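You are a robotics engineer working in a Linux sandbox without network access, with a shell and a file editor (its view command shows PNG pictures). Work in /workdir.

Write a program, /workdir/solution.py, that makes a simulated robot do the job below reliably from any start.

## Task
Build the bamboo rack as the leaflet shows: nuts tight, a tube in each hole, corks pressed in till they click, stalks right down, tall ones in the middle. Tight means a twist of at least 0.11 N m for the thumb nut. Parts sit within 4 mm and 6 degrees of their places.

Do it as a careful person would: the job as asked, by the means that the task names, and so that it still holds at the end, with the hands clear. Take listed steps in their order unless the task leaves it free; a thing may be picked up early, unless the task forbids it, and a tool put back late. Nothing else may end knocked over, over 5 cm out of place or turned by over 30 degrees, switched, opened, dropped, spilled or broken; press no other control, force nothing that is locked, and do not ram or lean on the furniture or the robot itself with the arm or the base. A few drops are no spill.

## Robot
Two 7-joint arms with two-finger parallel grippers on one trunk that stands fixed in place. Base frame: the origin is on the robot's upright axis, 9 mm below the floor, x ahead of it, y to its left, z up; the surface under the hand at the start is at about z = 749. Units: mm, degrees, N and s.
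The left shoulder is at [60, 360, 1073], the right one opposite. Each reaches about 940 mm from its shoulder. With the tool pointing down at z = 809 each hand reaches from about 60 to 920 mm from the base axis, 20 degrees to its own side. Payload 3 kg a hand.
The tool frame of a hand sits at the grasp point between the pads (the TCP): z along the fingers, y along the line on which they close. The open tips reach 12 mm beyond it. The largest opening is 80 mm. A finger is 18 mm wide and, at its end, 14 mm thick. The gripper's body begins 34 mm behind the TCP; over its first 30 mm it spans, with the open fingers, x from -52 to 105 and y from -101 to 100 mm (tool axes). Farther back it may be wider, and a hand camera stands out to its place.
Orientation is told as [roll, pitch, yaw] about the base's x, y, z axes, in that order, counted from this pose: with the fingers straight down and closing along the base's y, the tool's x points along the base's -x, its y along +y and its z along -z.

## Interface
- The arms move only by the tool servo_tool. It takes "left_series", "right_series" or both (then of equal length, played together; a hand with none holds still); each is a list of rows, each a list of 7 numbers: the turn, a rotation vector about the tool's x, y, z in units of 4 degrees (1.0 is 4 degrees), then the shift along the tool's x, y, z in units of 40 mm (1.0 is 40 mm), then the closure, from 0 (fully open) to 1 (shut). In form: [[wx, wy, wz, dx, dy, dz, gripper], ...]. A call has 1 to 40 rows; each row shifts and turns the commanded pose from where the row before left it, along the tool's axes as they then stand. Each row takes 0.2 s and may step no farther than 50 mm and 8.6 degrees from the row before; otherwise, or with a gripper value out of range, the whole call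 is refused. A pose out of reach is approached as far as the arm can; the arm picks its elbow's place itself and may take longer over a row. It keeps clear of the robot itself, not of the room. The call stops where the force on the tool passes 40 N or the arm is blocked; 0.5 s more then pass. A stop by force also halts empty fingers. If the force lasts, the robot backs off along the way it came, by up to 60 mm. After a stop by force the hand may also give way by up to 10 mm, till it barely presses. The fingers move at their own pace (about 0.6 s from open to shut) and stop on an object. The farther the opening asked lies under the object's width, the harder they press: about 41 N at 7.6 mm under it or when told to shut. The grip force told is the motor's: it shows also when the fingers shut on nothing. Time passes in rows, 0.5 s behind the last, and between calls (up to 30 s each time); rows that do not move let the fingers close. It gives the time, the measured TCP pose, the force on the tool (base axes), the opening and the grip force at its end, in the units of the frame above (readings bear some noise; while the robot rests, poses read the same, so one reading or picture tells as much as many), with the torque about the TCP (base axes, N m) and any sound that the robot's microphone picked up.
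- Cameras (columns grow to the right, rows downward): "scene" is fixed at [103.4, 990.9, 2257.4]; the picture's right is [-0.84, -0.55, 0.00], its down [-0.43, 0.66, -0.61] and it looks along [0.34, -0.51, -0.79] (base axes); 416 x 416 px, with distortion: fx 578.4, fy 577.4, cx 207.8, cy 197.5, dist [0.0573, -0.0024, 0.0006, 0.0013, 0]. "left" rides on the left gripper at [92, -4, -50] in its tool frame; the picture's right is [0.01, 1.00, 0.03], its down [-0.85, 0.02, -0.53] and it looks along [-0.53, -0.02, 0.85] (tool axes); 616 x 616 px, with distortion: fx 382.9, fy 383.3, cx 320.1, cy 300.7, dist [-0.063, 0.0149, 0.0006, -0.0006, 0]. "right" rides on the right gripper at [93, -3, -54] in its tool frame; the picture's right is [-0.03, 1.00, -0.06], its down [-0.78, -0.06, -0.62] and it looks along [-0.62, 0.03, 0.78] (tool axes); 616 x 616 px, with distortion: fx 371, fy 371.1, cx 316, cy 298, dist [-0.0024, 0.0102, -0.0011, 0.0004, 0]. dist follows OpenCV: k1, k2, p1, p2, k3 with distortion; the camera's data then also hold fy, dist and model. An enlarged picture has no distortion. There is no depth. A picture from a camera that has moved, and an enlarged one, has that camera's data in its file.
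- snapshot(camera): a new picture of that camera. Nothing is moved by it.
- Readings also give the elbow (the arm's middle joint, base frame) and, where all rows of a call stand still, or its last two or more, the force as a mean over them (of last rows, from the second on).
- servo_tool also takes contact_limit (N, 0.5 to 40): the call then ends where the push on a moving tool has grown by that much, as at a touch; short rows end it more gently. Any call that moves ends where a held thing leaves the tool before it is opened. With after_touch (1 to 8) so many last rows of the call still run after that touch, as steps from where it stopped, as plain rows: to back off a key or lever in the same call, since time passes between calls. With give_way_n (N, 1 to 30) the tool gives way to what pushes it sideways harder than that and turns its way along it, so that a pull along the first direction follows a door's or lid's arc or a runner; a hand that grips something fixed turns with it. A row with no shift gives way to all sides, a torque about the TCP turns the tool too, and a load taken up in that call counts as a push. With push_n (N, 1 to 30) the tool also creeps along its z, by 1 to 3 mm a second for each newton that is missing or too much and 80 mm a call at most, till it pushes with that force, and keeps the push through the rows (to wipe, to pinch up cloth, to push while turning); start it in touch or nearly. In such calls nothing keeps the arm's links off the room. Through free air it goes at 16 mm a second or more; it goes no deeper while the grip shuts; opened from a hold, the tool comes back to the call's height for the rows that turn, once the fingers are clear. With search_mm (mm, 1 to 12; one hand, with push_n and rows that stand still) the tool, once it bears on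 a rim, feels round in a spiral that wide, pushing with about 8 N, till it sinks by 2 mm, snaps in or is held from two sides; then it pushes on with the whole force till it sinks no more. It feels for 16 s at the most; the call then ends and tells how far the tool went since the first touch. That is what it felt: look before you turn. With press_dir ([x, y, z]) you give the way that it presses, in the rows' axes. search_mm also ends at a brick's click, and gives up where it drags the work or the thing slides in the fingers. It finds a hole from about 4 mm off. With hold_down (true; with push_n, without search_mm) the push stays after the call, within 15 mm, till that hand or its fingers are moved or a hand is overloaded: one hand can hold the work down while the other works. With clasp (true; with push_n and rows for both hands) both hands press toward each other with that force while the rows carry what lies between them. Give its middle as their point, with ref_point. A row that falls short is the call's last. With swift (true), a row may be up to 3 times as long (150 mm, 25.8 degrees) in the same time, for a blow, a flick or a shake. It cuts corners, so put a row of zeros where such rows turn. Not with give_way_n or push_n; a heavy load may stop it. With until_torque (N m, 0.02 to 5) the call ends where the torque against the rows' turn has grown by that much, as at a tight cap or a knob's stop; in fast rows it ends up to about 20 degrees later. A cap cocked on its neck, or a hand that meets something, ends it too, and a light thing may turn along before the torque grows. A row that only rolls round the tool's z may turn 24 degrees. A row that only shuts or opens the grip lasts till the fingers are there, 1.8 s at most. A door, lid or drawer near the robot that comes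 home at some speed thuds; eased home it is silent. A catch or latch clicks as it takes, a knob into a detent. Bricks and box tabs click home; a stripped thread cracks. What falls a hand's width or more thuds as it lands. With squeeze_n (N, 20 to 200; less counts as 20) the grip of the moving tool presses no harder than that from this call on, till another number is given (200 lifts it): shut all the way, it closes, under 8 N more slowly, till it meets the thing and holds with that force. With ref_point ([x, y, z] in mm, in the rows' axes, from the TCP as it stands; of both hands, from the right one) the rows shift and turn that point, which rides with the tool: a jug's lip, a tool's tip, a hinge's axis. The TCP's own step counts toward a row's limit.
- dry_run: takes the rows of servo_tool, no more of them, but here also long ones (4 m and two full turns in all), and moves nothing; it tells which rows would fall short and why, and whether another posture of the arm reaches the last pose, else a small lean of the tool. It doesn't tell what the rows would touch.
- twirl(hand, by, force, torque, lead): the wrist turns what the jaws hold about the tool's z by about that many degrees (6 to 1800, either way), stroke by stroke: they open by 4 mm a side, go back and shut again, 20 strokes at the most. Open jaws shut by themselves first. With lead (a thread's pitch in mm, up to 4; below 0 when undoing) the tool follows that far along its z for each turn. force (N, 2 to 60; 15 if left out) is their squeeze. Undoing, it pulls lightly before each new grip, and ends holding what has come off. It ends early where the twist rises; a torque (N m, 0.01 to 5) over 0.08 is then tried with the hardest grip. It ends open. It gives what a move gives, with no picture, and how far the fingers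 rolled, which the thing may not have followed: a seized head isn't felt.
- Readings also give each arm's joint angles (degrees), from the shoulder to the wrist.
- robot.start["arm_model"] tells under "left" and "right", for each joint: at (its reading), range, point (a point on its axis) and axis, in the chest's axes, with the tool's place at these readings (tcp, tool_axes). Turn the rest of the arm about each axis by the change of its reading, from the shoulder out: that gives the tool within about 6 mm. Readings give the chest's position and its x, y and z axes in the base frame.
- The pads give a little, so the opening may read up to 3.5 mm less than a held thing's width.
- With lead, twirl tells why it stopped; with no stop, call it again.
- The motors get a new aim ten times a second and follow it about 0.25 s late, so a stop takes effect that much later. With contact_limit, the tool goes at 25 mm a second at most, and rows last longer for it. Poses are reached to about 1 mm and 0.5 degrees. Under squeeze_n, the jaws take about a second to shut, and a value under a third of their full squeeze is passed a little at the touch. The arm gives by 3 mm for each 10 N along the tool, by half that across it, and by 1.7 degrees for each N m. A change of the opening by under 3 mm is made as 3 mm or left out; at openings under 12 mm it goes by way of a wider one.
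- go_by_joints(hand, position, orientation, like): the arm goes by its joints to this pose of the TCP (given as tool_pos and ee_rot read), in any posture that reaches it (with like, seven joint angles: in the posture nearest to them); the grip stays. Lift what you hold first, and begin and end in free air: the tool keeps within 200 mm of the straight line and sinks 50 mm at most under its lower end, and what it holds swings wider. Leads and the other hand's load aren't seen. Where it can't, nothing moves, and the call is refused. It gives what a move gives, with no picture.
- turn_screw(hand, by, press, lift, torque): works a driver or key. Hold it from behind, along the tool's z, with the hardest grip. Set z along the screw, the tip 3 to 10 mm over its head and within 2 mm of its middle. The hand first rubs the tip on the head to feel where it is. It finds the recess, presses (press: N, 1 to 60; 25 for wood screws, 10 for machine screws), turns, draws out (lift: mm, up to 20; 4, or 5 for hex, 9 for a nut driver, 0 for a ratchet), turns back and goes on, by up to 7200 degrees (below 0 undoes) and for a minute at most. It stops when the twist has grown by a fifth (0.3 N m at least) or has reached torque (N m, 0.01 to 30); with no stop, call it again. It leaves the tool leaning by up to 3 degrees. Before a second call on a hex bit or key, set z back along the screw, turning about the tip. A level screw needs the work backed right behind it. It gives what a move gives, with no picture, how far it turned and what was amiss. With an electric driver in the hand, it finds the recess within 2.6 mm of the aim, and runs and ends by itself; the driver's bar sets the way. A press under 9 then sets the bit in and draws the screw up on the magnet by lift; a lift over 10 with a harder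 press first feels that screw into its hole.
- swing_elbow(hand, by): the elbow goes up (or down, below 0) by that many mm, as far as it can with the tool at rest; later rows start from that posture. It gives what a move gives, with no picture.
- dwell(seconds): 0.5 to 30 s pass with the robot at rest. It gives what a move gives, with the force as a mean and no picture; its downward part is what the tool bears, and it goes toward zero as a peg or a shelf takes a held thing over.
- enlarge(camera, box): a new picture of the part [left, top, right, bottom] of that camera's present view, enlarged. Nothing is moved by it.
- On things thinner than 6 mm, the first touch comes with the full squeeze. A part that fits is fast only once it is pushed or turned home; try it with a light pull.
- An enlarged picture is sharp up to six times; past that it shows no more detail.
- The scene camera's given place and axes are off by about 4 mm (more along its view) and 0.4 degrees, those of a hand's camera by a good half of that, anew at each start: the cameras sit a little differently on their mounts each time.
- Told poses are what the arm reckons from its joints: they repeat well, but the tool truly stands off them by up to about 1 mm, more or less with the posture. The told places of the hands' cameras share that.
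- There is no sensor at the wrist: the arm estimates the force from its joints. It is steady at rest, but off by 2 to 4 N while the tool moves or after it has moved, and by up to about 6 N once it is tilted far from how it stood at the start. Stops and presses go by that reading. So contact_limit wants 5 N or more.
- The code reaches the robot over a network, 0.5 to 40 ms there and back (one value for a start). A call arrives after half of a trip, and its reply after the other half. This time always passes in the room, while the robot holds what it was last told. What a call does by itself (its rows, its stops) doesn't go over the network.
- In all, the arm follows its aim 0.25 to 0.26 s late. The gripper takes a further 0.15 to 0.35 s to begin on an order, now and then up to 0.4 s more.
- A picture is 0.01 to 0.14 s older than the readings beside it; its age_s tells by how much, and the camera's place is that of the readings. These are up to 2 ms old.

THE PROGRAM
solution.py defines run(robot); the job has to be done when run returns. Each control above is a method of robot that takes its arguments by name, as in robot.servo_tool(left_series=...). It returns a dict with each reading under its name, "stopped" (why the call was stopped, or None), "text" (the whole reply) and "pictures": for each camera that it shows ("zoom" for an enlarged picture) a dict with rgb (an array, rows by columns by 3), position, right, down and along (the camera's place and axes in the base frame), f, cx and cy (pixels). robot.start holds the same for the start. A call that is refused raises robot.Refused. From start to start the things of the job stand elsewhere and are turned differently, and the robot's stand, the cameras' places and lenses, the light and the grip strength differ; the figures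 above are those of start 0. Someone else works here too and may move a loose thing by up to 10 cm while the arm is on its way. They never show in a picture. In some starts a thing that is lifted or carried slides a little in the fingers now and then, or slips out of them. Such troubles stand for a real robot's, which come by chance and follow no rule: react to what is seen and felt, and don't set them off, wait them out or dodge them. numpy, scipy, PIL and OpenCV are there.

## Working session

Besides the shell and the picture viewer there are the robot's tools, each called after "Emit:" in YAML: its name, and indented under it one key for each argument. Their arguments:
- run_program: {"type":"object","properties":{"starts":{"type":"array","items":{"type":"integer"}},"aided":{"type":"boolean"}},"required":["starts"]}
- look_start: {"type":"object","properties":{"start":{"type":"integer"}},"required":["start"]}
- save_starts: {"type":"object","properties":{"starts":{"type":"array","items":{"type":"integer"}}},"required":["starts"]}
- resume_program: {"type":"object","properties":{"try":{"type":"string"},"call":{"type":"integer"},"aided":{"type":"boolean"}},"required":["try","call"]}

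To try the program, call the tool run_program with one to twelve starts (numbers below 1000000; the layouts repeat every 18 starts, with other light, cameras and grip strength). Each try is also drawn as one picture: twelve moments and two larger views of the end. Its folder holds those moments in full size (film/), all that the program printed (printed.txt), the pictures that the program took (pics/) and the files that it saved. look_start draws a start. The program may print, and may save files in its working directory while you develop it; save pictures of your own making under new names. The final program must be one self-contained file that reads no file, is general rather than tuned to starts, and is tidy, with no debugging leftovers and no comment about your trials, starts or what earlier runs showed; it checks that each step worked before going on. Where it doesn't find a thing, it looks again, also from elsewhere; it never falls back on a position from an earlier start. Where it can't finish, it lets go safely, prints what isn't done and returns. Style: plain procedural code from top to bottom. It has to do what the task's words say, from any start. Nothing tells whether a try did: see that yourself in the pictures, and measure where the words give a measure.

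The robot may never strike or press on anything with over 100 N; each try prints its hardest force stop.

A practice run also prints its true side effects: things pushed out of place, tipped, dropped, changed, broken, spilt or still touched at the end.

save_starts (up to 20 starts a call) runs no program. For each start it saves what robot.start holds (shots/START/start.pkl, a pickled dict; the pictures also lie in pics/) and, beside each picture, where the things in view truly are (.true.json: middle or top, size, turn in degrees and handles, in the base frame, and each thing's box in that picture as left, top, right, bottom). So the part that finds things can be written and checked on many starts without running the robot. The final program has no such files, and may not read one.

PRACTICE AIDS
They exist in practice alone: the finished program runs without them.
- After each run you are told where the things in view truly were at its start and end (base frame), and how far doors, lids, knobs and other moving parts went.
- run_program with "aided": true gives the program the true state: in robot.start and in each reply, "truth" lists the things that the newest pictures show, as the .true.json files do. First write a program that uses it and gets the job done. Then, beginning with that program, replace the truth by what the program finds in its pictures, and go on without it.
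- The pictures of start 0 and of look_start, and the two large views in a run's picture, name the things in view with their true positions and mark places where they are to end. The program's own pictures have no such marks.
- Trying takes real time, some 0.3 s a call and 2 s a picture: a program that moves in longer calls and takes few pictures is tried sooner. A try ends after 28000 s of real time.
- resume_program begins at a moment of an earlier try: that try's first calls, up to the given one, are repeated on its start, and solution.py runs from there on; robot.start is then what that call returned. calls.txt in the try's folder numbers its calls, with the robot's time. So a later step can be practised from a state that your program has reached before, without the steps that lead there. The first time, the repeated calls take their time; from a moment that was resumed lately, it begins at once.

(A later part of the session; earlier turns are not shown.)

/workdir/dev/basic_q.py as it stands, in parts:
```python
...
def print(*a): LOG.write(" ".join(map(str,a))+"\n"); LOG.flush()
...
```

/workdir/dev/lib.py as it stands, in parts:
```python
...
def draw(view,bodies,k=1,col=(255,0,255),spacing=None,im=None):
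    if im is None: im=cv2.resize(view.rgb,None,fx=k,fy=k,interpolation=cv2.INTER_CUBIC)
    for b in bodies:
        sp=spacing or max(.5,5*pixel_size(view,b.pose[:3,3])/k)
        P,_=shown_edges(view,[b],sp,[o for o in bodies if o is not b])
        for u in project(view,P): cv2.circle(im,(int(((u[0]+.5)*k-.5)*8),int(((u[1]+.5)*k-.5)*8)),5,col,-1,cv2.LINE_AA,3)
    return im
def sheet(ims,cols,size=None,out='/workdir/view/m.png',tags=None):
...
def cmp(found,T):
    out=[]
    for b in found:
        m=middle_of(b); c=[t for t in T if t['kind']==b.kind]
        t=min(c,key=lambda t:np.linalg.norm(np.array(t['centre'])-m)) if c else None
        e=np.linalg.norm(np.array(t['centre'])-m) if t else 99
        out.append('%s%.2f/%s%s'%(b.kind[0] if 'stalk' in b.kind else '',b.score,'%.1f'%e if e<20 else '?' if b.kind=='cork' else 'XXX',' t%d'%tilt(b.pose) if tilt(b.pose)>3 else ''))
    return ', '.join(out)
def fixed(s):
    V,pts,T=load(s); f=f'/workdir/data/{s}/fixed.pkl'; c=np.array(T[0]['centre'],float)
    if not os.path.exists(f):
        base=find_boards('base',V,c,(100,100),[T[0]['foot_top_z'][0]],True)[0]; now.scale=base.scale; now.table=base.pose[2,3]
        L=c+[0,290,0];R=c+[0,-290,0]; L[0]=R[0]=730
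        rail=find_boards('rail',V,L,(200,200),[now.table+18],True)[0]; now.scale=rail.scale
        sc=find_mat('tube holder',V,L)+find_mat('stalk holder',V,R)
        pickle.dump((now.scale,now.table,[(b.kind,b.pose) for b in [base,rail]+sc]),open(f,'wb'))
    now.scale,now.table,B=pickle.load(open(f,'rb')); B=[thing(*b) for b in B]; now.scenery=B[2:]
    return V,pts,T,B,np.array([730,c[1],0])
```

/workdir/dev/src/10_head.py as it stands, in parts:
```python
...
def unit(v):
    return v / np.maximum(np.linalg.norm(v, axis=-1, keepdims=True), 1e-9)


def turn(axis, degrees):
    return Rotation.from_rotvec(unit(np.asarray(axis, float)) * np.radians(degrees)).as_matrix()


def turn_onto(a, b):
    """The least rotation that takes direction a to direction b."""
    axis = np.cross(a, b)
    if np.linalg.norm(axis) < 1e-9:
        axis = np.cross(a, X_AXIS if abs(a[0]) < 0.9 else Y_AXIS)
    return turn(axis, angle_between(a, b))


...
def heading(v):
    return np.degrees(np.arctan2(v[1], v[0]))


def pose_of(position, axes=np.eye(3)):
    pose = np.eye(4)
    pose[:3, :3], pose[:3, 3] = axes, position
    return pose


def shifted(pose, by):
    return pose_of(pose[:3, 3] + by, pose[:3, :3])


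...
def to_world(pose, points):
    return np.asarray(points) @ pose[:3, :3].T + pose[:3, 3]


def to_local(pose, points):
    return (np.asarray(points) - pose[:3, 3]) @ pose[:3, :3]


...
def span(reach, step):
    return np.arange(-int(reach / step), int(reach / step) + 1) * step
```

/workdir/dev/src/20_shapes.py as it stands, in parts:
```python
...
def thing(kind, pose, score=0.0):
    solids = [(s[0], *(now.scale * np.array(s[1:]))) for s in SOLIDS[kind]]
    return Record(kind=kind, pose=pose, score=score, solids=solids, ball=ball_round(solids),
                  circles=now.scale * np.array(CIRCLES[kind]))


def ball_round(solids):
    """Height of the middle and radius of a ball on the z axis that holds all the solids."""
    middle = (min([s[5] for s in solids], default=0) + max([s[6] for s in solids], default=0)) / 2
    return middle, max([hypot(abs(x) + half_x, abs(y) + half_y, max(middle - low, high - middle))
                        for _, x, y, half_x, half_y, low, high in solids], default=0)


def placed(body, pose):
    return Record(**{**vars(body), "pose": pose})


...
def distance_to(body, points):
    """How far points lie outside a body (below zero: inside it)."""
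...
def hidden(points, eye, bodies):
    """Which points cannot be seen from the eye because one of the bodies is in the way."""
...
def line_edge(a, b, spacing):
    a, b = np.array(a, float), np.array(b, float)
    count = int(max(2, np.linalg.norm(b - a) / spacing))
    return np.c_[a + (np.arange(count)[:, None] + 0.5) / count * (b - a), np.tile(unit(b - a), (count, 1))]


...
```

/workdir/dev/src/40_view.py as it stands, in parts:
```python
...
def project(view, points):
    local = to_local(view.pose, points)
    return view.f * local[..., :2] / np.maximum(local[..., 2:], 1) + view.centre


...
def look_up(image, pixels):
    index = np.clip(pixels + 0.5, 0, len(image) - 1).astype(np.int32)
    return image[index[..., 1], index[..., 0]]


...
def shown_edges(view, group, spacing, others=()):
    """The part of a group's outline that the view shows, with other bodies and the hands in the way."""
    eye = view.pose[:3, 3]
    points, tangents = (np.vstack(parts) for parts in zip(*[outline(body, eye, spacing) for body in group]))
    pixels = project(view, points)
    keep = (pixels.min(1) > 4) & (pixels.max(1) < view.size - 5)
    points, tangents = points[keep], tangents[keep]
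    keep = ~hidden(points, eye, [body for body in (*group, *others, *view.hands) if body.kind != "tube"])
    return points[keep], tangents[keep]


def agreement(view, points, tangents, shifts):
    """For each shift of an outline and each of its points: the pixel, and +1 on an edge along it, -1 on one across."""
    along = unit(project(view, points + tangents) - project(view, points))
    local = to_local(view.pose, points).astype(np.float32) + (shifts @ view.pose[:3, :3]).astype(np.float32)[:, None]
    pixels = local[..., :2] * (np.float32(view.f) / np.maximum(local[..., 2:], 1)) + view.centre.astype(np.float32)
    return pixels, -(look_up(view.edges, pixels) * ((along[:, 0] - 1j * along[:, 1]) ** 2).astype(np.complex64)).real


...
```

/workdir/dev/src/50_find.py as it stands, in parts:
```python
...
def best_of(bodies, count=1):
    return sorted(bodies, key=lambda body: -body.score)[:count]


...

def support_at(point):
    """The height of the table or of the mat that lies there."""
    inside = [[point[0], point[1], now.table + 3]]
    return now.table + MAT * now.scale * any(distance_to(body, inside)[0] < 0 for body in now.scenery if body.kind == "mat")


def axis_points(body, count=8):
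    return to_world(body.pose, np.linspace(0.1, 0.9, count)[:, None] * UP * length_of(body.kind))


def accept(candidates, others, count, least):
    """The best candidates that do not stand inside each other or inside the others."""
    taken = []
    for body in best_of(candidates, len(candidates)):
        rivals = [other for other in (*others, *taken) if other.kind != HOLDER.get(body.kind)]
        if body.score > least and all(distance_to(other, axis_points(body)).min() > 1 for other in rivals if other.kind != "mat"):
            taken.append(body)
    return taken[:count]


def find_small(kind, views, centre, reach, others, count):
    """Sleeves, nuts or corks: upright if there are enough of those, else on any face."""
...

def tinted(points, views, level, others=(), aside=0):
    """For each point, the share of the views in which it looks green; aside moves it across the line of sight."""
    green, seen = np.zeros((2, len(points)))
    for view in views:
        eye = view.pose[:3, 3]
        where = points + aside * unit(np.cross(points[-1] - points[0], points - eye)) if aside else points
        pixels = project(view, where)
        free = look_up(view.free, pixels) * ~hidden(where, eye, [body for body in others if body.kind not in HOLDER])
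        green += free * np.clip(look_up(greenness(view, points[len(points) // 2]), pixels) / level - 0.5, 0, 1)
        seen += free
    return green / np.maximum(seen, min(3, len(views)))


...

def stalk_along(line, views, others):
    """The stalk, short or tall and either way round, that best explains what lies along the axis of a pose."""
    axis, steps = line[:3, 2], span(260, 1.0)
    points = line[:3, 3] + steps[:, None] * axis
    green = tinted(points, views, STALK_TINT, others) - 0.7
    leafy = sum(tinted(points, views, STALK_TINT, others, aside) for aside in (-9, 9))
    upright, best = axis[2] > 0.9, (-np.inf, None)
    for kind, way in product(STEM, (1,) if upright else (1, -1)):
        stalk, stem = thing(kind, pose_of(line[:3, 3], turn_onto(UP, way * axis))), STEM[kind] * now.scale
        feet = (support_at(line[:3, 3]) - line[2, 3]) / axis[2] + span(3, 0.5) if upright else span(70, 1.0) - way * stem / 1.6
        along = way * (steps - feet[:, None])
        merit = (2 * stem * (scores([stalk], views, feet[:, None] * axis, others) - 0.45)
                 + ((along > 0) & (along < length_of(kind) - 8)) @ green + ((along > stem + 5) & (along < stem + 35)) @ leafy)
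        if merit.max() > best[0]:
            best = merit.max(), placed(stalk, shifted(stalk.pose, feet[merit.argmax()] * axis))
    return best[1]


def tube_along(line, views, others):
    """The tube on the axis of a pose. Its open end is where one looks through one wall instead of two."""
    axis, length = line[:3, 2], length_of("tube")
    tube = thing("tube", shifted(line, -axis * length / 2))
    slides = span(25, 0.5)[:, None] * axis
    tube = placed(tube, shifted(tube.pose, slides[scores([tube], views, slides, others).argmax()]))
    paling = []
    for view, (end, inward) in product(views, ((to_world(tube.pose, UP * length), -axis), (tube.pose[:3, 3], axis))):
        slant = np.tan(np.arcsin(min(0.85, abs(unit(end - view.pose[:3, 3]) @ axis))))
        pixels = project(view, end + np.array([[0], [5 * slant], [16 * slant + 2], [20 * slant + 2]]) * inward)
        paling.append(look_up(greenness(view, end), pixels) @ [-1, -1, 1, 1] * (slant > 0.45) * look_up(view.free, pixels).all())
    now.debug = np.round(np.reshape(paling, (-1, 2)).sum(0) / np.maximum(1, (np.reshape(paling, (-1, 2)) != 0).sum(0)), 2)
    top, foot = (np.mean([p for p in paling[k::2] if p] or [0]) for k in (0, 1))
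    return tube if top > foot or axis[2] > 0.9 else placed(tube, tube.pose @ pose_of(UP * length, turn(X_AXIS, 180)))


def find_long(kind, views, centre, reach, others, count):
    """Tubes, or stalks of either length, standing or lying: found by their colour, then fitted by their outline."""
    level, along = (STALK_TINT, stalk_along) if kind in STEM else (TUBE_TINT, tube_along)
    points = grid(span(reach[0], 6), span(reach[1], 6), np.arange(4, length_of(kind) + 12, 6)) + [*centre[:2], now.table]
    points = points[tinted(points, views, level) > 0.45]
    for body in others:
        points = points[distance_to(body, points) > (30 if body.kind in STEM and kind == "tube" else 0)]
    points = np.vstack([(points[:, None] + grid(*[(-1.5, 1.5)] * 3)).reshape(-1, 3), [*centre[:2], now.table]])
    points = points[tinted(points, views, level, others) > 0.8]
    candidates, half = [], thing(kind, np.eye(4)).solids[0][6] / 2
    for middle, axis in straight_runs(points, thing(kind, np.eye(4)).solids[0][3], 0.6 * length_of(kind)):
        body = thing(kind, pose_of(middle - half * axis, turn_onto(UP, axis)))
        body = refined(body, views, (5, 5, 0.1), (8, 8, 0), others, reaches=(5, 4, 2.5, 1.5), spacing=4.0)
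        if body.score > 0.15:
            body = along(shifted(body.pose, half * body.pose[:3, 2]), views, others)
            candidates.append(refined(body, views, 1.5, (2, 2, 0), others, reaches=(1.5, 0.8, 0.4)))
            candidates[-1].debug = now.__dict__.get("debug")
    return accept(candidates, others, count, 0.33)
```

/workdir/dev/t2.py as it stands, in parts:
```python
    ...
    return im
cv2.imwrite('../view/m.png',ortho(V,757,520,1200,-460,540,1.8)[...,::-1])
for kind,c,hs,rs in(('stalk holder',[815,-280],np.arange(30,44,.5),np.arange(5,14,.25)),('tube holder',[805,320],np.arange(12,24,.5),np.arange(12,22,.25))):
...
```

View /workdir/view/m.png

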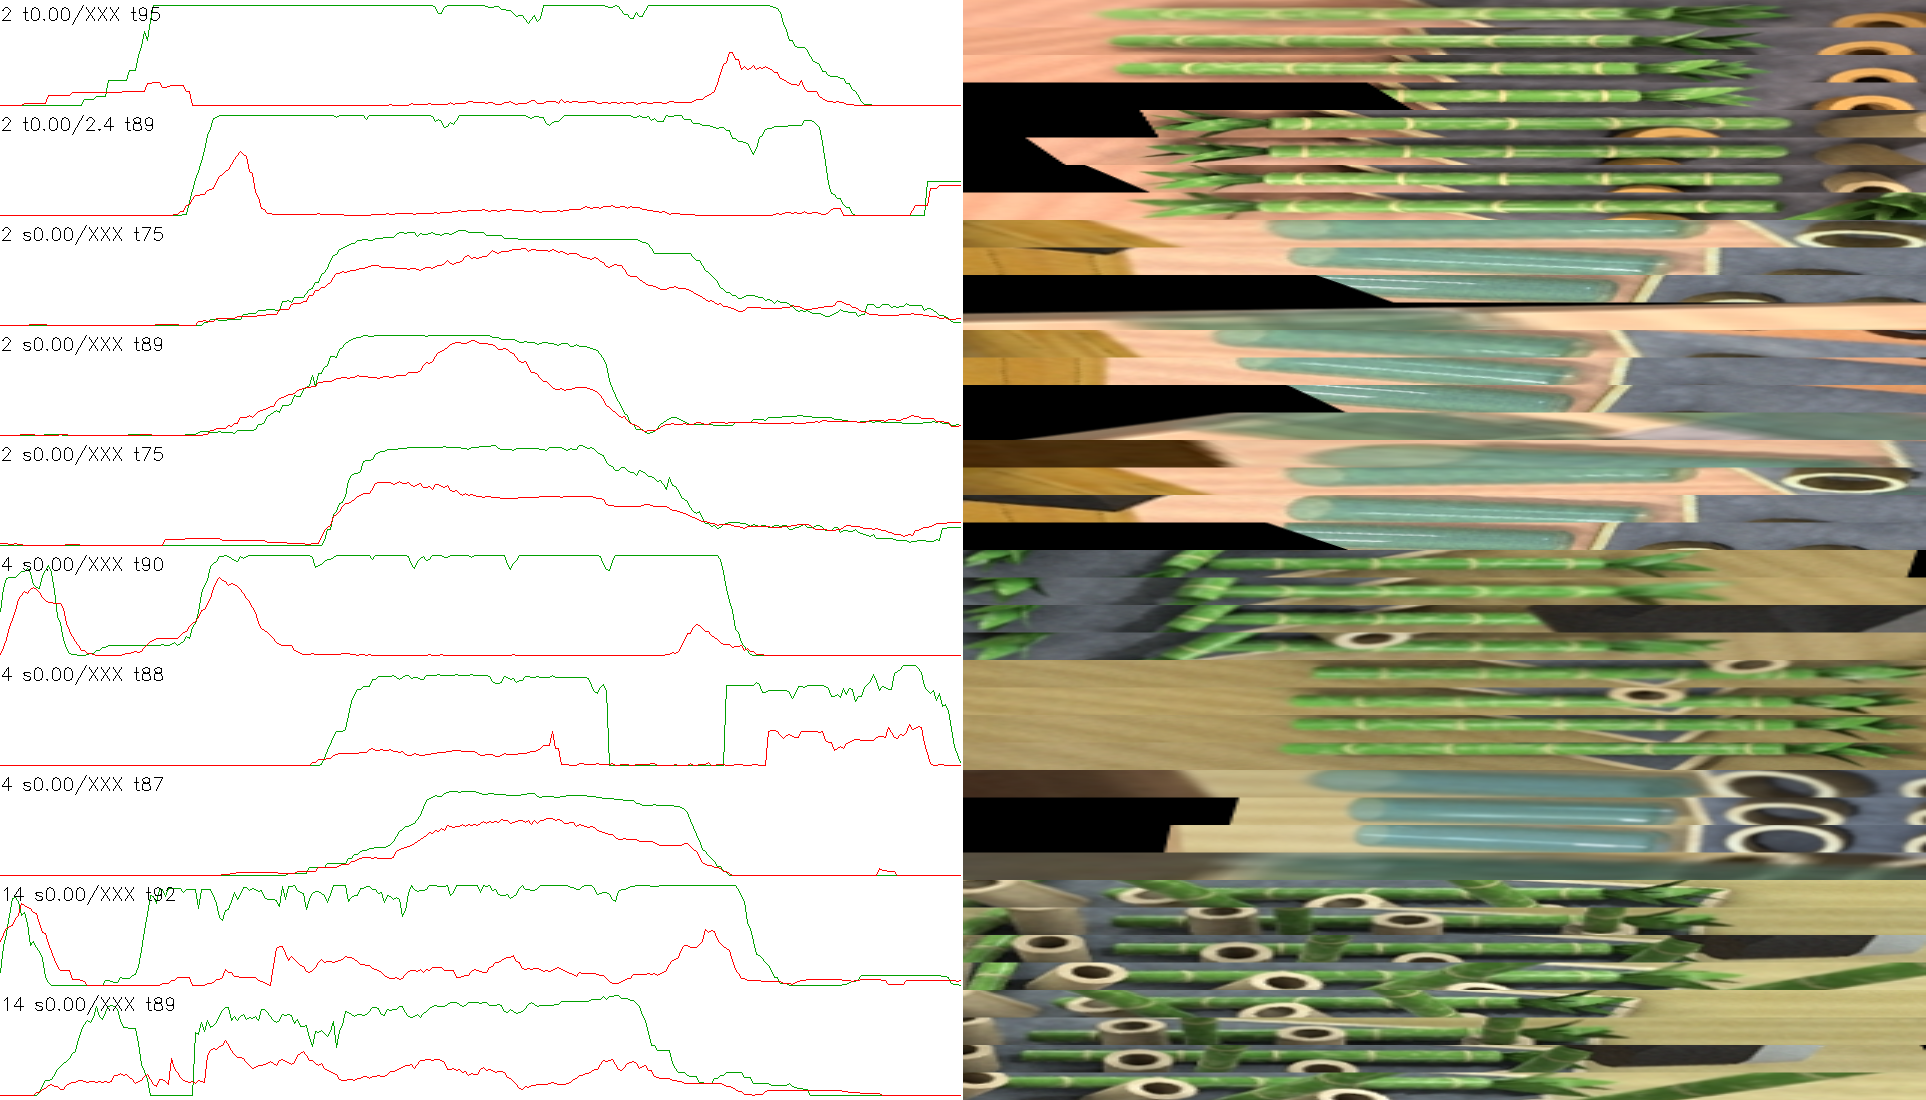

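```bash
cd /workdir/dev; python3 - <<'E'
p='src/50_find.py'; s=open(p).read()
i=s.index('def stalk_along'); j=s.index('def tube_along')
s=s[:i]+'''def stalk_along(line, views, others):
    """The stalk on the axis of a pose. Its green length, pale nodes and dark leaves tell its kind and which way it lies."""
    axis, steps = line[:3, 2], span(260, 1.0)
    points = line[:3, 3] + steps[:, None] * axis
    red, seen = np.zeros(len(steps)), 1e-6
    for view in views:
        facing = points + 5.5 * unit(np.cross(axis, np.cross(view.pose[:3, 3] - points, axis)))
        free = look_up(view.free, project(view, facing)) * ~hidden(facing, view.pose[:3, 3], others)
        profile = np.log(look_up(view.rgb[..., 0], project(view, facing)) + 12.0)
        red += free * np.clip(profile - np.median(profile[abs(steps) < 50]), -0.4, 0.4)
        seen += free
    red, green = red / seen, tinted(points, views, STALK_TINT, others)
    node = np.clip(5 * (red - np.maximum(np.roll(red, 5), np.roll(red, -5))), 0, 1) * np.roll(green, 6) * np.roll(green, -6)
    upright, best = axis[2] > 0.9, (40, None)
    for kind, way in product(STEM, (1,) if upright else (1, -1)):
        stalk, stem = thing(kind, pose_of(line[:3, 3], turn_onto(UP, way * axis))), STEM[kind] * now.scale
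        feet = span(70, 0.5) - way * stem / 1.6
        along = way * (steps - feet[:, None])
        merit = (((along > 0) & (along < stem + 32)) @ (green - 0.6 * (seen > 1)) - 4 * ((along > stem + 2) & (along < stem + 17)) @ (red * green)
                 + 25 * sum(np.interp(feet + way * z, steps, node - 0.3 * (seen > 1)) for _, z, _ in stalk.circles))
        if merit.max() > best[0]:
            best = merit.max(), placed(stalk, shifted(stalk.pose, feet[merit.argmax()] * axis))
        now.debug = getattr(now, "debug", []) + [int(merit.max())]
    return best[1]


'''+s[j:]
s=s.replace('''    now.debug = np.round(np.reshape(paling, (-1, 2)).sum(0) / np.maximum(1, (np.reshape(paling, (-1, 2)) != 0).sum(0)), 2)
''','')
s=s.replace('''        if body.score > 0.15:
            body = along(shifted(body.pose, half * body.pose[:3, 2]), views, others)
''','''        now.debug = []
        body = along(shifted(body.pose, half * body.pose[:3, 2]), views, others) if body.score > 0.15 else None
        if body:
''')
s=s.replace('''def tinted(points, views, level, others=(), aside=0):
    """For each point, the share of the views in which it looks green; aside moves it across the line of sight."""''','''def tinted(points, views, level, others=()):
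    """For each point, the share of the views in which it looks green."""''')
s=s.replace('''        eye = view.pose[:3, 3]
        where = points + aside * unit(np.cross(points[-1] - points[0], points - eye)) if aside else points
        pixels = project(view, where)
        free = look_up(view.free, pixels) * ~hidden(where, eye, [body for body in others if body.kind not in HOLDER])
''','''        pixels = project(view, points)
        free = look_up(view.free, pixels) * ~hidden(points, view.pose[:3, 3], [body for body in others if body.kind not in HOLDER])
''')
s=s.replace('''        if body.score > least and all(distance_to(other, axis_points(body)).min() > 1 for other in rivals if other.kind != "mat"):
''','''        if body.score > least and all(distance_to(other, axis_points(body)).min() > body.solids[0][3] / 2 for other in rivals):
''').replace('''if other.kind != HOLDER.get(body.kind)]''','''if other.kind not in ("mat", HOLDER.get(body.kind))]''')
s=s.replace('''def support_at(point):''','''def find_leaflet(points):
    """The leaflet as a solid: the steep plane that holds most of the points above the table."""
    points = points[(abs(points - [1000, now.base.pose[1, 3], now.table + 200]) < [300, 700, 185]).all(1)]
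    best = points[:0]
    for a, b, c in np.random.default_rng(0).choice(points, (500, 3)) if len(points) else []:
        normal = unit(np.cross(b - a, c - a))
        members = points[abs((points - a) @ normal) < 2.5]
        if abs(normal[0]) > 0.5 and len(members) > len(best):
            best = members
    if len(best) < 40:
        return []
    best = best[cKDTree(best).query(best, 12)[0][:, -1] < 45]
    back = np.linalg.eigh(np.cov(best.T))[1][:, 0]
    back = back * np.sign(back[0])
    across = unit(np.cross(UP, back))
    pose = pose_of(best.mean(0), np.c_[back, across, np.cross(back, across)])
    low, high = to_local(pose, best).min(0), to_local(pose, best).max(0)
    foot = (now.table - pose[2, 3]) / pose[2, 2]
    solids = [(False, 58, (low[1] + high[1]) / 2, 62, (high[1] - low[1]) / 2 + 30, foot, max(high[2] + 40, foot + 400))]
    return [Record(kind="leaflet", pose=pose, solids=solids, ball=ball_round(solids), circles=[])]


def support_at(point):''')
open(p,'w').write(s)
p='lib.py'; s=open(p).read()
s=s.replace("B=[thing(*b) for b in B]; now.scenery","B=[thing(*b) for b in B]; now.base=B[0]; B+=find_leaflet(pts); now.scenery"); open(p,'w').write(s)
E
cat > t3.py <<'E'
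from lib import *
for s in map(int,sys.argv[1:]):
    V,pts,T,O,C=fixed(s); C[0]=780
    print(s,'leaflet',np.round(O[-1].solids[0][4:]),end=' ')
    for kind in ('short stalk','tube'):
        t=time.time(); F=find_long(kind,V,C,(300,640),O,6); O+=F[:4]; print(cmp(F,T),[sorted(b.debug)[:1:-1] for b in F] if kind!='tube' else '',end=' | ')
    print(flush=True)
E
python3 t3.py 0 1 2 3 4 5 6 7 8 > /tmp/a.txt 2>&1 & python3 t3.py 9 10 11 12 13 14 15 16 17 > /tmp/b.txt 2>&1; wait; cat /tmp/a.txt /tmp/b.txt
cat > t4.py <<'E'
from lib import *
ims=[]
for s in (0,2,5,15):
    V,pts,T,O,C=fixed(s); ims+=[draw(V[i],O[-1:]) for i in (1,4,7)]
sheet(ims,6,320)
E
python3 t4.py
```

```text
0 leaflet [218. -98. 302.] t0.66/XXX, t0.64/1.3 t89, s0.64/1.8 t83, t0.60/1.4 t89 [[], [161, 145], [146, 122], [140, 134]] | 0.60/0.8, 0.58/0.6, 0.57/0.9, 0.55/0.7  | 
1 leaflet [215. -92. 308.] t0.71/0.2, s0.66/1.2 t86, t0.60/XXX, t0.46/1.6 t88 [[], [134, 108], [], [133, 111]] | 0.69/1.4, 0.64/1.4, 0.55/0.8, 0.55/1.3  | 
2 leaflet [221. -96. 304.] t0.72/XXX, s0.72/0.8, t0.68/1.0 t84, t0.67/1.3 t89 [[], [], [152, 124], [163, 144]] | 0.76/2.3 t90, 0.72/2.6, 0.56/1.3, 0.41/XXX t100  | 
3 leaflet [205. -89. 311.] t0.73/XXX, s0.73/1.8, t0.62/0.3 t84, t0.61/0.9 [[], [], [168, 148], []] | 0.75/1.7, 0.61/1.4, 0.60/1.0, 0.58/1.1  | 
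4 leaflet [238. -88. 312.] t0.61/1.0 t86, s0.61/1.9 t86, t0.57/0.9 t88, s0.57/1.5 t89 [[170, 152], [136, 114], [141, 122], [142, 130]] | 0.75/0.9 t90, 0.65/0.6, 0.61/2.0 t90, 0.48/1.7  | 
5 leaflet [224. -92. 308.] s0.74/XXX, t0.69/XXX, t0.68/1.5, s0.50/0.1 t88 [[], [], [], [132, 111]] | 0.62/2.4, 0.56/2.9, 0.55/1.3 t89, 0.46/3.2 t3  | 
6 leaflet [215. -81. 319.] t0.72/XXX, t0.65/1.7, s0.64/1.5 t89, t0.54/2.5 t87 [[], [], [138, 113], [164, 154]] | 0.72/1.7, 0.64/0.7, 0.57/1.3, 0.52/1.0  | 
7 leaflet [220. -92. 308.] t0.67/XXX, t0.64/1.3, t0.54/XXX, t0.41/0.7 t87 [[], [], [], [170, 157]] | 0.66/0.3, 0.66/0.1, 0.64/0.5, 0.62/0.3  | 
8 leaflet [ 217. -105.  295.] t0.68/XXX, t0.67/1.1, t0.61/1.5 t86, s0.59/0.9 t83 [[], [], [155, 126], [125, 109]] | 0.63/2.0, 0.59/2.3, 0.58/2.3, 0.53/2.5  | 
9 leaflet [210. -81. 319.] t0.71/1.3 t87, t0.70/XXX, s0.65/0.7, t0.57/2.3 t89 [[120, 116], [], [], [145, 129]] | 0.67/0.4, 0.63/0.9, 0.58/1.7, 0.54/0.6  | 
10 leaflet [228. -84. 316.] t0.69/2.8, s0.68/1.6, s0.51/1.5, t0.50/0.7 t89 [[], [], [], [101, 87]] | 0.74/1.7, 0.64/1.8, 0.61/1.4, 0.48/1.6  | 
11 leaflet [227. -88. 312.] t0.71/1.6, s0.67/0.8 t84, s0.66/1.3, t0.66/1.4 t88 [[], [134, 112], [], [123, 112]] | 0.67/0.5, 0.61/0.3, 0.54/1.1, 0.51/0.8, 0.34/XXX t96  | 
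12 leaflet [ 214. -105.  295.] t0.69/2.3, s0.66/2.3, s0.63/1.7, t0.50/1.2 t89 [[], [], [], [122, 110]] | 0.63/1.2, 0.57/1.2, 0.53/1.1, 0.47/1.2  | 
13 leaflet [236. -95. 305.] s0.67/0.9 t88, s0.65/1.0 t88, t0.62/0.3 t85, t0.51/0.9 t87 [[127, 113], [144, 118], [168, 146], [162, 150]] | 0.67/0.8, 0.56/2.0, 0.52/0.9, 0.45/1.4  | 
14 leaflet [217. -89. 311.] t0.61/XXX, s0.59/2.9, t0.46/1.2 t87, t0.45/1.9 t89 [[], [], [128, 114], [117, 94]] | 0.72/2.4, 0.62/1.5, 0.60/1.5, 0.56/1.4  | 
15 leaflet [ 227. -100.  300.] t0.71/1.6, t0.70/XXX, s0.67/1.2 t89, t0.52/1.4 t89 [[], [], [125, 99], [112, 94]] | 0.72/0.7, 0.71/1.1, 0.68/1.7, 0.66/0.9  | 
16 leaflet [224. -86. 314.] s0.76/XXX, t0.76/XXX, s0.67/0.6 t88, t0.63/1.3 t87 [[], [], [153, 129], [177, 147]] | 0.72/0.9, 0.71/0.3, 0.64/1.1, 0.63/0.8 t59  | 
17 leaflet [215. -95. 305.] t0.69/XXX, t0.66/1.1, s0.64/0.8 t88, t0.53/1.3 t85 [[], [], [142, 120], [101, 91]] | 0.69/1.2, 0.68/2.4, 0.64/2.4, 0.55/0.9, 0.38/XXX t93, 0.33/XXX t90  | 
```

View /workdir/view/m.png

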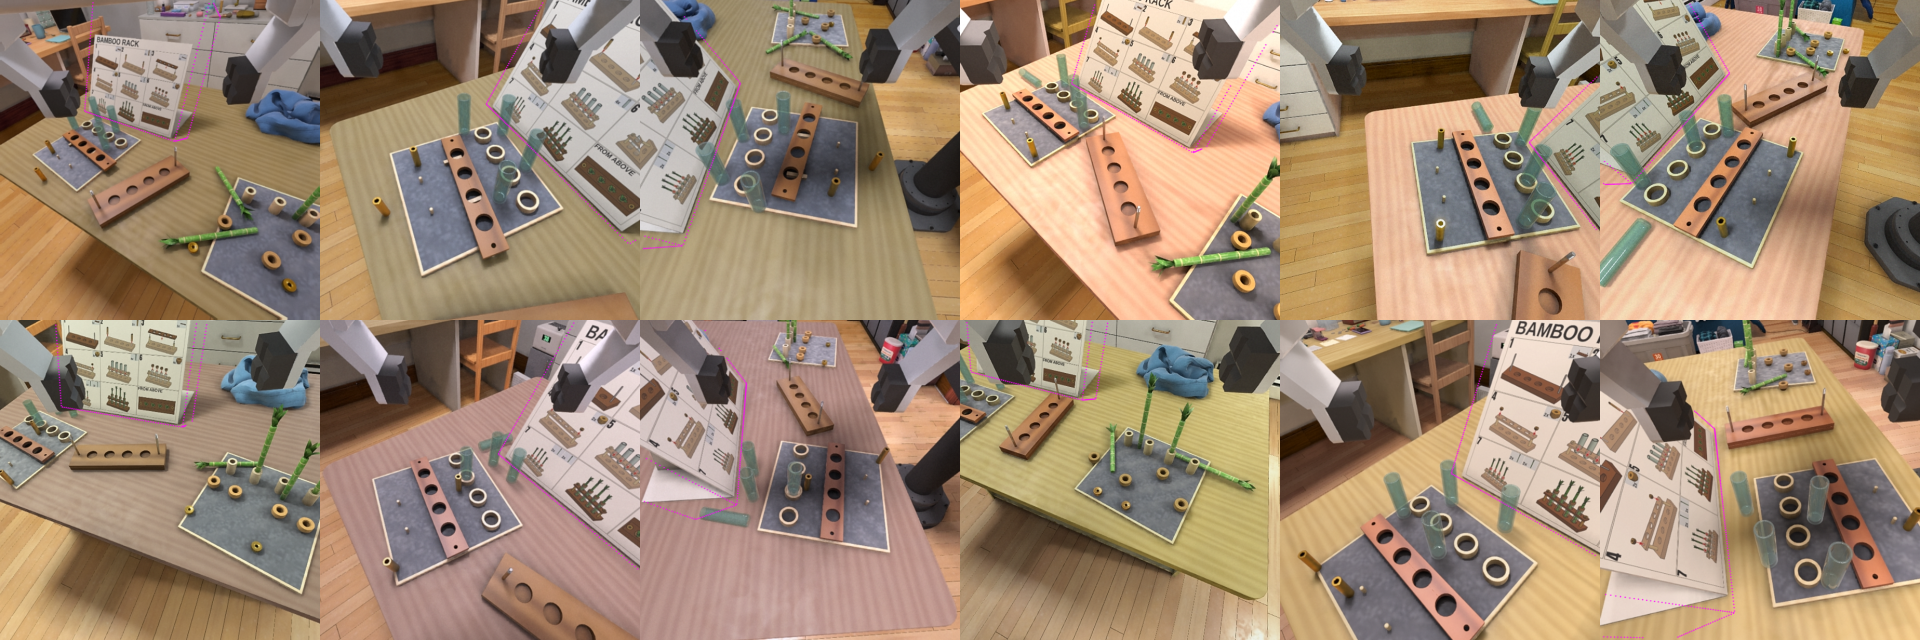

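```bash
cd /workdir/dev; cat > t4.py <<'E'
from lib import *
def line_scores(a,b,views,shifts):
    e=line_edge(a,b,8); tot=np.zeros(len(shifts)); n=20
    for v in views:
        k=look_up(v.free,project(v,e[:,:3]))>0
        if k.sum()>1:
            px,ag=agreement(v,e[k,:3],e[k,3:],shifts); f=look_up(v.free,px); tot+=(ag*f).sum(1); n=n+f.sum(1)
    return tot/n
rows=[]
for s in range(18):
    V,pts,T,O,C=fixed(s); L=O[-1]; _,x,y,hx,hy,lo,hi=L.solids[0]
    im=np.full((60,1500,3),255,np.uint8)
    for k,sg in enumerate((-1,1)):
        st=np.arange(-60,20,.5); f=line_scores(*to_world(L.pose,[[0,y+sg*hy,lo+10],[0,y+sg*hy,lo+250]]),V,sg*st[:,None]*L.pose[:3,1])
        cv2.polylines(im,[np.c_[k*350+np.arange(len(f))*2,55-50*f].astype(np.int32)],False,(0,0,255),1); cv2.line(im,(k*350+240,0),(k*350+240,60),(0,0,0))
    mats=[b for b in O if b.kind=='mat']; ax=unit(mats[0].pose[:3,1]+mats[1].pose[:3,1]); mid=(mats[0].pose[:3,3]+mats[1].pose[:3,3])/2
    best=None; st=np.arange(-120,120,1.)
    for a in span(12,.25):
        R=turn(UP,heading(ax)+a); f=line_scores(mid-R[:,0]*220-R[:,1]*400,mid-R[:,0]*220+R[:,1]*400,V,st[:,None]*R[:,0])
        if best is None or f.max()>best[0].max(): best=f,a
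    f=best[0]; cv2.polylines(im,[np.c_[740+np.arange(len(f))*3,55-50*f].astype(np.int32)],False,(255,0,0),1)
    print(s,'mats',np.round([heading(m.pose[:3,1]) for m in mats]),'leaf',round(heading(L.pose[:3,0])),'join',round(heading(mats[0].pose[:3,3]-mats[1].pose[:3,3])-90),'edge',round(heading(ax)+best[1]),220-st[f.argmax()],round(f.max(),2))
    cv2.putText(im,str(s),(0,20),0,.6,(0,0,0)); rows.append(im)
cv2.imwrite('../view/m.png',np.vstack(rows))
E
python3 t4.py
```

```text
0 mats [-5.  3.] leaf 2 join -1 edge 2 201.0 0.88
1 mats [-6. -7.] leaf 8 join 2 edge 2 194.0 0.89
2 mats [-15. -11.] leaf -11 join -13 edge -11 214.0 0.87
3 mats [10. 17.] leaf 6 join 3 edge 3 191.0 0.88
4 mats [-0.  1.] leaf 0 join 1 edge 1 198.0 0.76
5 mats [-2. -2.] leaf 11 join 8 edge 10 178.0 0.86
6 mats [-6. -6.] leaf 5 join 0 edge 2 186.0 0.84
7 mats [22.  6.] leaf 7 join 10 edge 11 181.0 0.73
8 mats [10.  8.] leaf 12 join 6 edge 8 206.0 0.83
9 mats [ 1. 16.] leaf -3 join -2 edge -3 209.0 0.89
10 mats [-13.  -5.] leaf -3 join -5 edge -6 195.0 0.77
11 mats [16.  0.] leaf 5 join 4 edge 5 218.0 0.88
12 mats [-12.  21.] leaf -6 join 4 edge 3 202.0 0.87
13 mats [-10.  -3.] leaf 0 join -3 edge -3 195.0 0.82
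14 mats [ 2. 16.] leaf 9 join 9 edge 9 204.0 0.83
15 mats [12.  5.] leaf 16 join 13 edge 14 186.0 0.88
16 mats [11.  5.] leaf 0 join 2 edge 1 200.0 0.88
17 mats [ 8. 12.] leaf 4 join 9 edge 9 194.0 0.8
```

View /workdir/view/m.png

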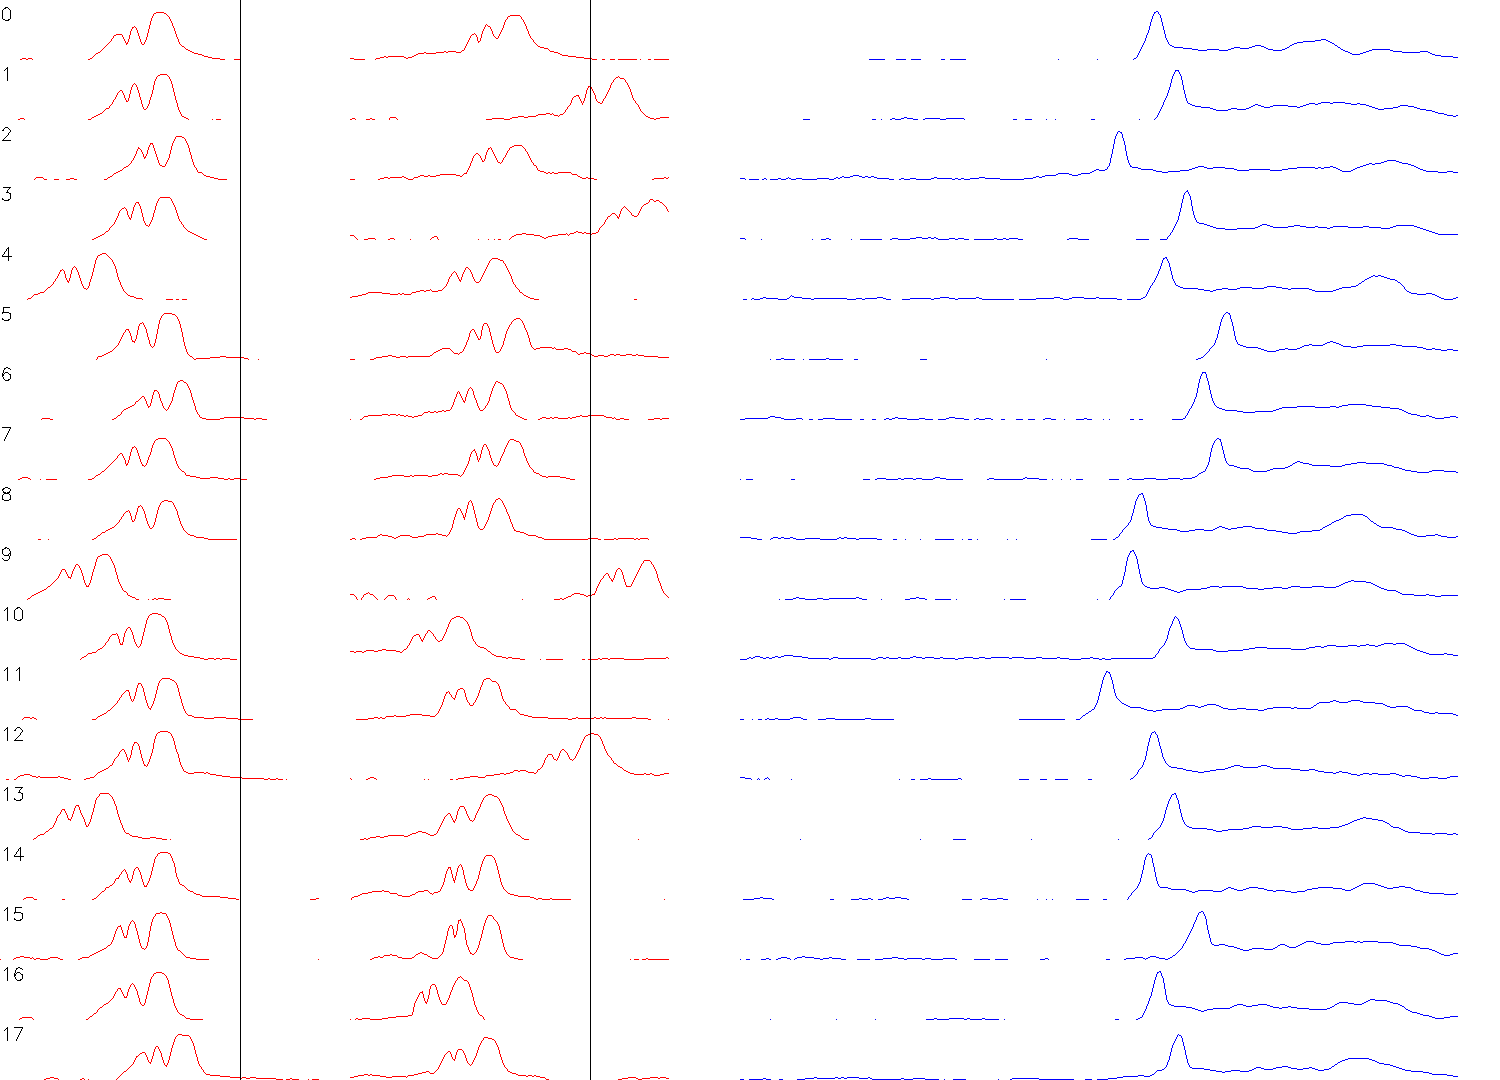

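```bash
cd /workdir/dev; python3 - <<'E'
p='src/50_find.py'; s=open(p).read()
s=s.replace('''        feet = span(70, 0.5) - way * stem / 1.6
''','''        feet = (support_at(line[:3, 3]) - line[2, 3]) / axis[2] + span(4, 0.5) if upright else span(70, 0.5) - way * stem / 1.6
''').replace("(green - 0.6 * (seen > 1))","(green - 0.1 - 0.5 * (seen > 1))")
s=s.replace('''def find_leaflet(points):''','''def edge_near(a, b, views, direction, reach):
    """How far along the direction the clearest straight edge lies from the line a to b, and how clear it is."""
    line, steps = line_edge(a, b, 8.0), span(reach, 1.0)
    total, count = np.zeros(len(steps)), np.full(len(steps), 20.0)
    for view in views:
        shown = line[look_up(view.free, project(view, line[:, :3])) > 0]
        pixels, match = agreement(view, shown[:, :3], shown[:, 3:], steps[:, None] * direction)
        total += (match * look_up(view.free, pixels)).sum(1)
        count += look_up(view.free, pixels).sum(1)
    return steps[(total / count).argmax()], (total / count).max()


def find_table_edge(views, behind):
    """A pose on the table's front edge, ahead of a point on the table; its x axis points onto the table."""
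    edges = []
    for yaw in span(24, 0.75):
        pose = pose_of([*behind[:2], now.table], turn(UP, yaw)) @ pose_of([-190, 0, 0])
        way, score = edge_near(*to_world(pose, [[0, -250, 0], [0, 250, 0]]), views, pose[:3, 0], 130)
        edges.append(Record(pose=pose @ pose_of([way, 0, 0]), score=score))
    return best_of(edges)[0].pose


def find_leaflet(points, views):''')
s=s.replace('''    solids = [(False, 58, (low[1] + high[1]) / 2, 62, (high[1] - low[1]) / 2 + 30, foot, max(high[2] + 40, foot + 400))]
''','''    right, left = (y + edge_near(*to_world(pose, [[0, y, foot], [0, y, foot + 250]]), views, across, 45)[0]
                   for y in (low[1] - 30, high[1] + 30))
    solids = [(False, 59, (left + right) / 2, 61, (left - right) / 2 + 2, foot, max(high[2] + 40, foot + 380))]
''')
open(p,'w').write(s)
p='lib.py'; s=open(p).read()
s=s.replace("find_leaflet(pts)","find_leaflet(pts,V)"); open(p,'w').write(s)
E
cat > t3.py <<'E'
from lib import *
for s in map(int,sys.argv[1:]):
    V,pts,T,O,C=fixed(s); C[0]=780; e=find_table_edge(V,O[0].pose[:3,3])
    print(s,'leaflet',round(O[-1].solids[0][4]/now.scale),'edge',round(heading(e[:3,0])),round(to_local(e,O[0].pose[:3,3])[0]),end=' ')
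    for kind in ('short stalk','tube'):
        t=time.time(); F=find_long(kind,V,C,(300,640),O,6); O+=F[:4]; print(cmp(F,T),end=' | ')
    if s==7: t=time.time(); O+=find_small('cork',V,C+[0,-290,0],(200,250),O,4); F=find_small('nut',V,C+[0,-290,0],(200,250),O,2); print(cmp(F,T),time.time()-t,F[-1].pose[:3],[t for t in T if t['kind']=='nut'])
    print(flush=True)
E
python3 t3.py 0 1 2 3 4 5 6 7 > /tmp/a.txt 2>&1 & python3 t3.py 8 9 10 11 12 13 14 15 16 17 > /tmp/b.txt 2>&1; wait; cat /tmp/a.txt /tmp/b.txt
```

```text
0 leaflet 196 edge 2 160 s0.72/2.1, t0.64/1.3 t89, s0.63/1.7 t83, t0.60/1.5 t89 | 0.59/0.9, 0.58/0.5, 0.57/0.9, 0.55/0.7 | 
1 leaflet 206 edge 2 204 t0.70/0.3, s0.66/1.3 t86, s0.58/1.3, t0.46/1.5 t88 | 0.69/1.5, 0.64/1.4, 0.55/1.3, 0.55/0.8 | 
2 leaflet 201 edge -10 184 s0.72/0.8, s0.71/1.8, t0.68/0.9 t84, t0.67/1.2 t89 | 0.72/2.6, 0.60/14.3 t104, 0.56/1.3 | 
3 leaflet 213 edge 4 124 s0.73/1.8, s0.72/2.7, t0.62/0.3 t84, t0.61/1.1 | 0.75/1.7, 0.61/1.4, 0.60/1.0, 0.58/1.1 | 
4 leaflet 216 edge 2 177 t0.61/1.0 t86, s0.61/1.9 t86, t0.57/0.9 t88, s0.57/1.5 t89 | 0.75/1.0 t90, 0.65/0.6, 0.61/2.0 t90, 0.49/1.1 | 
5 leaflet 216 edge 10 212 t0.74/1.8, s0.69/1.3, t0.68/1.6, s0.50/0.1 t88 | 0.62/2.2, 0.57/2.9, 0.55/0.7, 0.55/1.4 t89 | 
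6 leaflet 192 edge 2 182 s0.71/1.8, t0.64/1.5, s0.63/2.3 t89, t0.54/2.5 t87 | 0.72/1.8, 0.64/0.6, 0.57/1.3, 0.52/0.9 | 
7 leaflet 195 edge 10 111 s0.66/1.5, t0.63/1.0, s0.52/1.5, t0.41/0.6 t86 | 0.66/0.1, 0.66/0.3, 0.64/0.5, 0.62/0.3 | 0.77/0.9 t3, 0.49/0.4 t90 39.90844011306763 [[   0.      0.03   -1.    608.3 ]
 [   0.     -1.     -0.03 -159.13]
 [  -1.      0.     -0.    752.3 ]] [{'name': 'thumb nut', 'centre': [602.0, -159.0, 752.0], 'size': [21.0, 21.0, 13.0], 'yaw': -88.0, 'tilt': 90, 'foot_top_z': [738.0, 766.0], 'kind': 'nut'}, {'name': 'thumb nut', 'centre': [644.0, -314.0, 757.0], 'size': [21.0, 21.0, 13.0], 'yaw': -179.0, 'tilt': 0, 'foot_top_z': [750.0, 763.0], 'kind': 'nut'}]

8 leaflet 197 edge 8 204 s0.68/1.7, t0.67/1.1, t0.61/1.5 t86, s0.59/0.9 t83 | 0.63/2.0, 0.59/2.3, 0.58/2.3, 0.53/2.5 | 
9 leaflet 201 edge -2 183 t0.69/0.6 t87, s0.68/0.4, s0.65/0.7, t0.57/2.0 t89 | 0.68/0.5, 0.63/1.0, 0.58/1.7, 0.53/0.6 | 
10 leaflet 211 edge -5 193 t0.70/2.8, s0.68/1.6, s0.52/1.6, t0.50/0.6 t89 | 0.74/1.8, 0.64/1.8, 0.61/1.4, 0.48/1.7 | 
11 leaflet 202 edge 4 211 t0.71/1.5, s0.67/0.8 t84, s0.66/1.2, t0.66/1.4 t88 | 0.67/0.5, 0.61/0.3, 0.54/1.1 | 
12 leaflet 199 edge 3 169 t0.70/2.5, s0.66/2.2, s0.64/2.0, t0.51/1.1 t89 | 0.63/1.2, 0.57/1.2, 0.52/1.6 | 
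13 leaflet 211 edge -3 225 s0.67/0.9 t88, s0.65/1.0 t88, t0.62/0.3 t85, t0.51/0.9 t87 | 0.67/0.8, 0.56/2.0, 0.52/1.0, 0.47/1.4 | 
14 leaflet 199 edge 8 144 s0.64/0.7, s0.62/0.8, t0.46/1.8 t87, t0.45/1.7 t89 | 0.72/2.4, 0.62/1.5, 0.60/1.5, 0.56/1.4 | 
15 leaflet 207 edge 14 233 t0.71/1.6, s0.71/1.4, s0.67/1.2 t89, t0.52/1.5 t89 | 0.72/0.7, 0.70/1.1, 0.67/1.7, 0.66/0.9 | 
16 leaflet 198 edge 2 175 s0.76/1.3, t0.75/1.1, s0.67/0.4 t88, t0.63/1.3 t87 | 0.72/0.8, 0.71/0.3, 0.63/0.8 t59, 0.62/1.4 | 
17 leaflet 192 edge 9 209 s0.69/1.3, t0.66/1.1, s0.66/0.5 t89, t0.53/1.3 t85 | 0.69/1.2, 0.69/1.2, 0.65/2.3, 0.55/0.9, 0.36/XXX t90 | 
```

```bash
cd /workdir/dev; cat > t4.py <<'E'
import lib
from lib import *
orig=lib.straight_runs; ims=[]
def spy(P,r,sh):
    R=orig(P,r,sh); print(len(P),len(R))
    im=np.zeros((616,616,3),np.uint8); f=lambda p:(int(308+(p[1]-C[1]-290)*1.),int(308+(p[0]-780)*1.))
    for k in np.argsort(P[:,2]): cv2.circle(im,f(P[k]),2,(int(min(255,(P[k,2]-now.table)*2.3)),0,200),-1)
    for m,a in R: cv2.line(im,f(m-48*a),f(m+48*a),(0,255,0),2)
    ims.extend([im,V[6].rgb,np.repeat(np.clip(V[6].green/.07*128,0,255).astype(np.uint8)[...,None],3,2)]); return R
for s in map(int,sys.argv[1:]):
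    V,pts,T,O,C=fixed(s); C[0]=780
    lib.straight_runs=orig; O+=find_long('short stalk',V,C,(300,640),O,4)
    lib.straight_runs=spy; F=find_long('tube',V,C,(300,640),O,6)
sheet(ims,6,330)
E
python3 t4.py 2 11 12 17
```

```text
36432 10
37930 10
11832 9
22934 10
```

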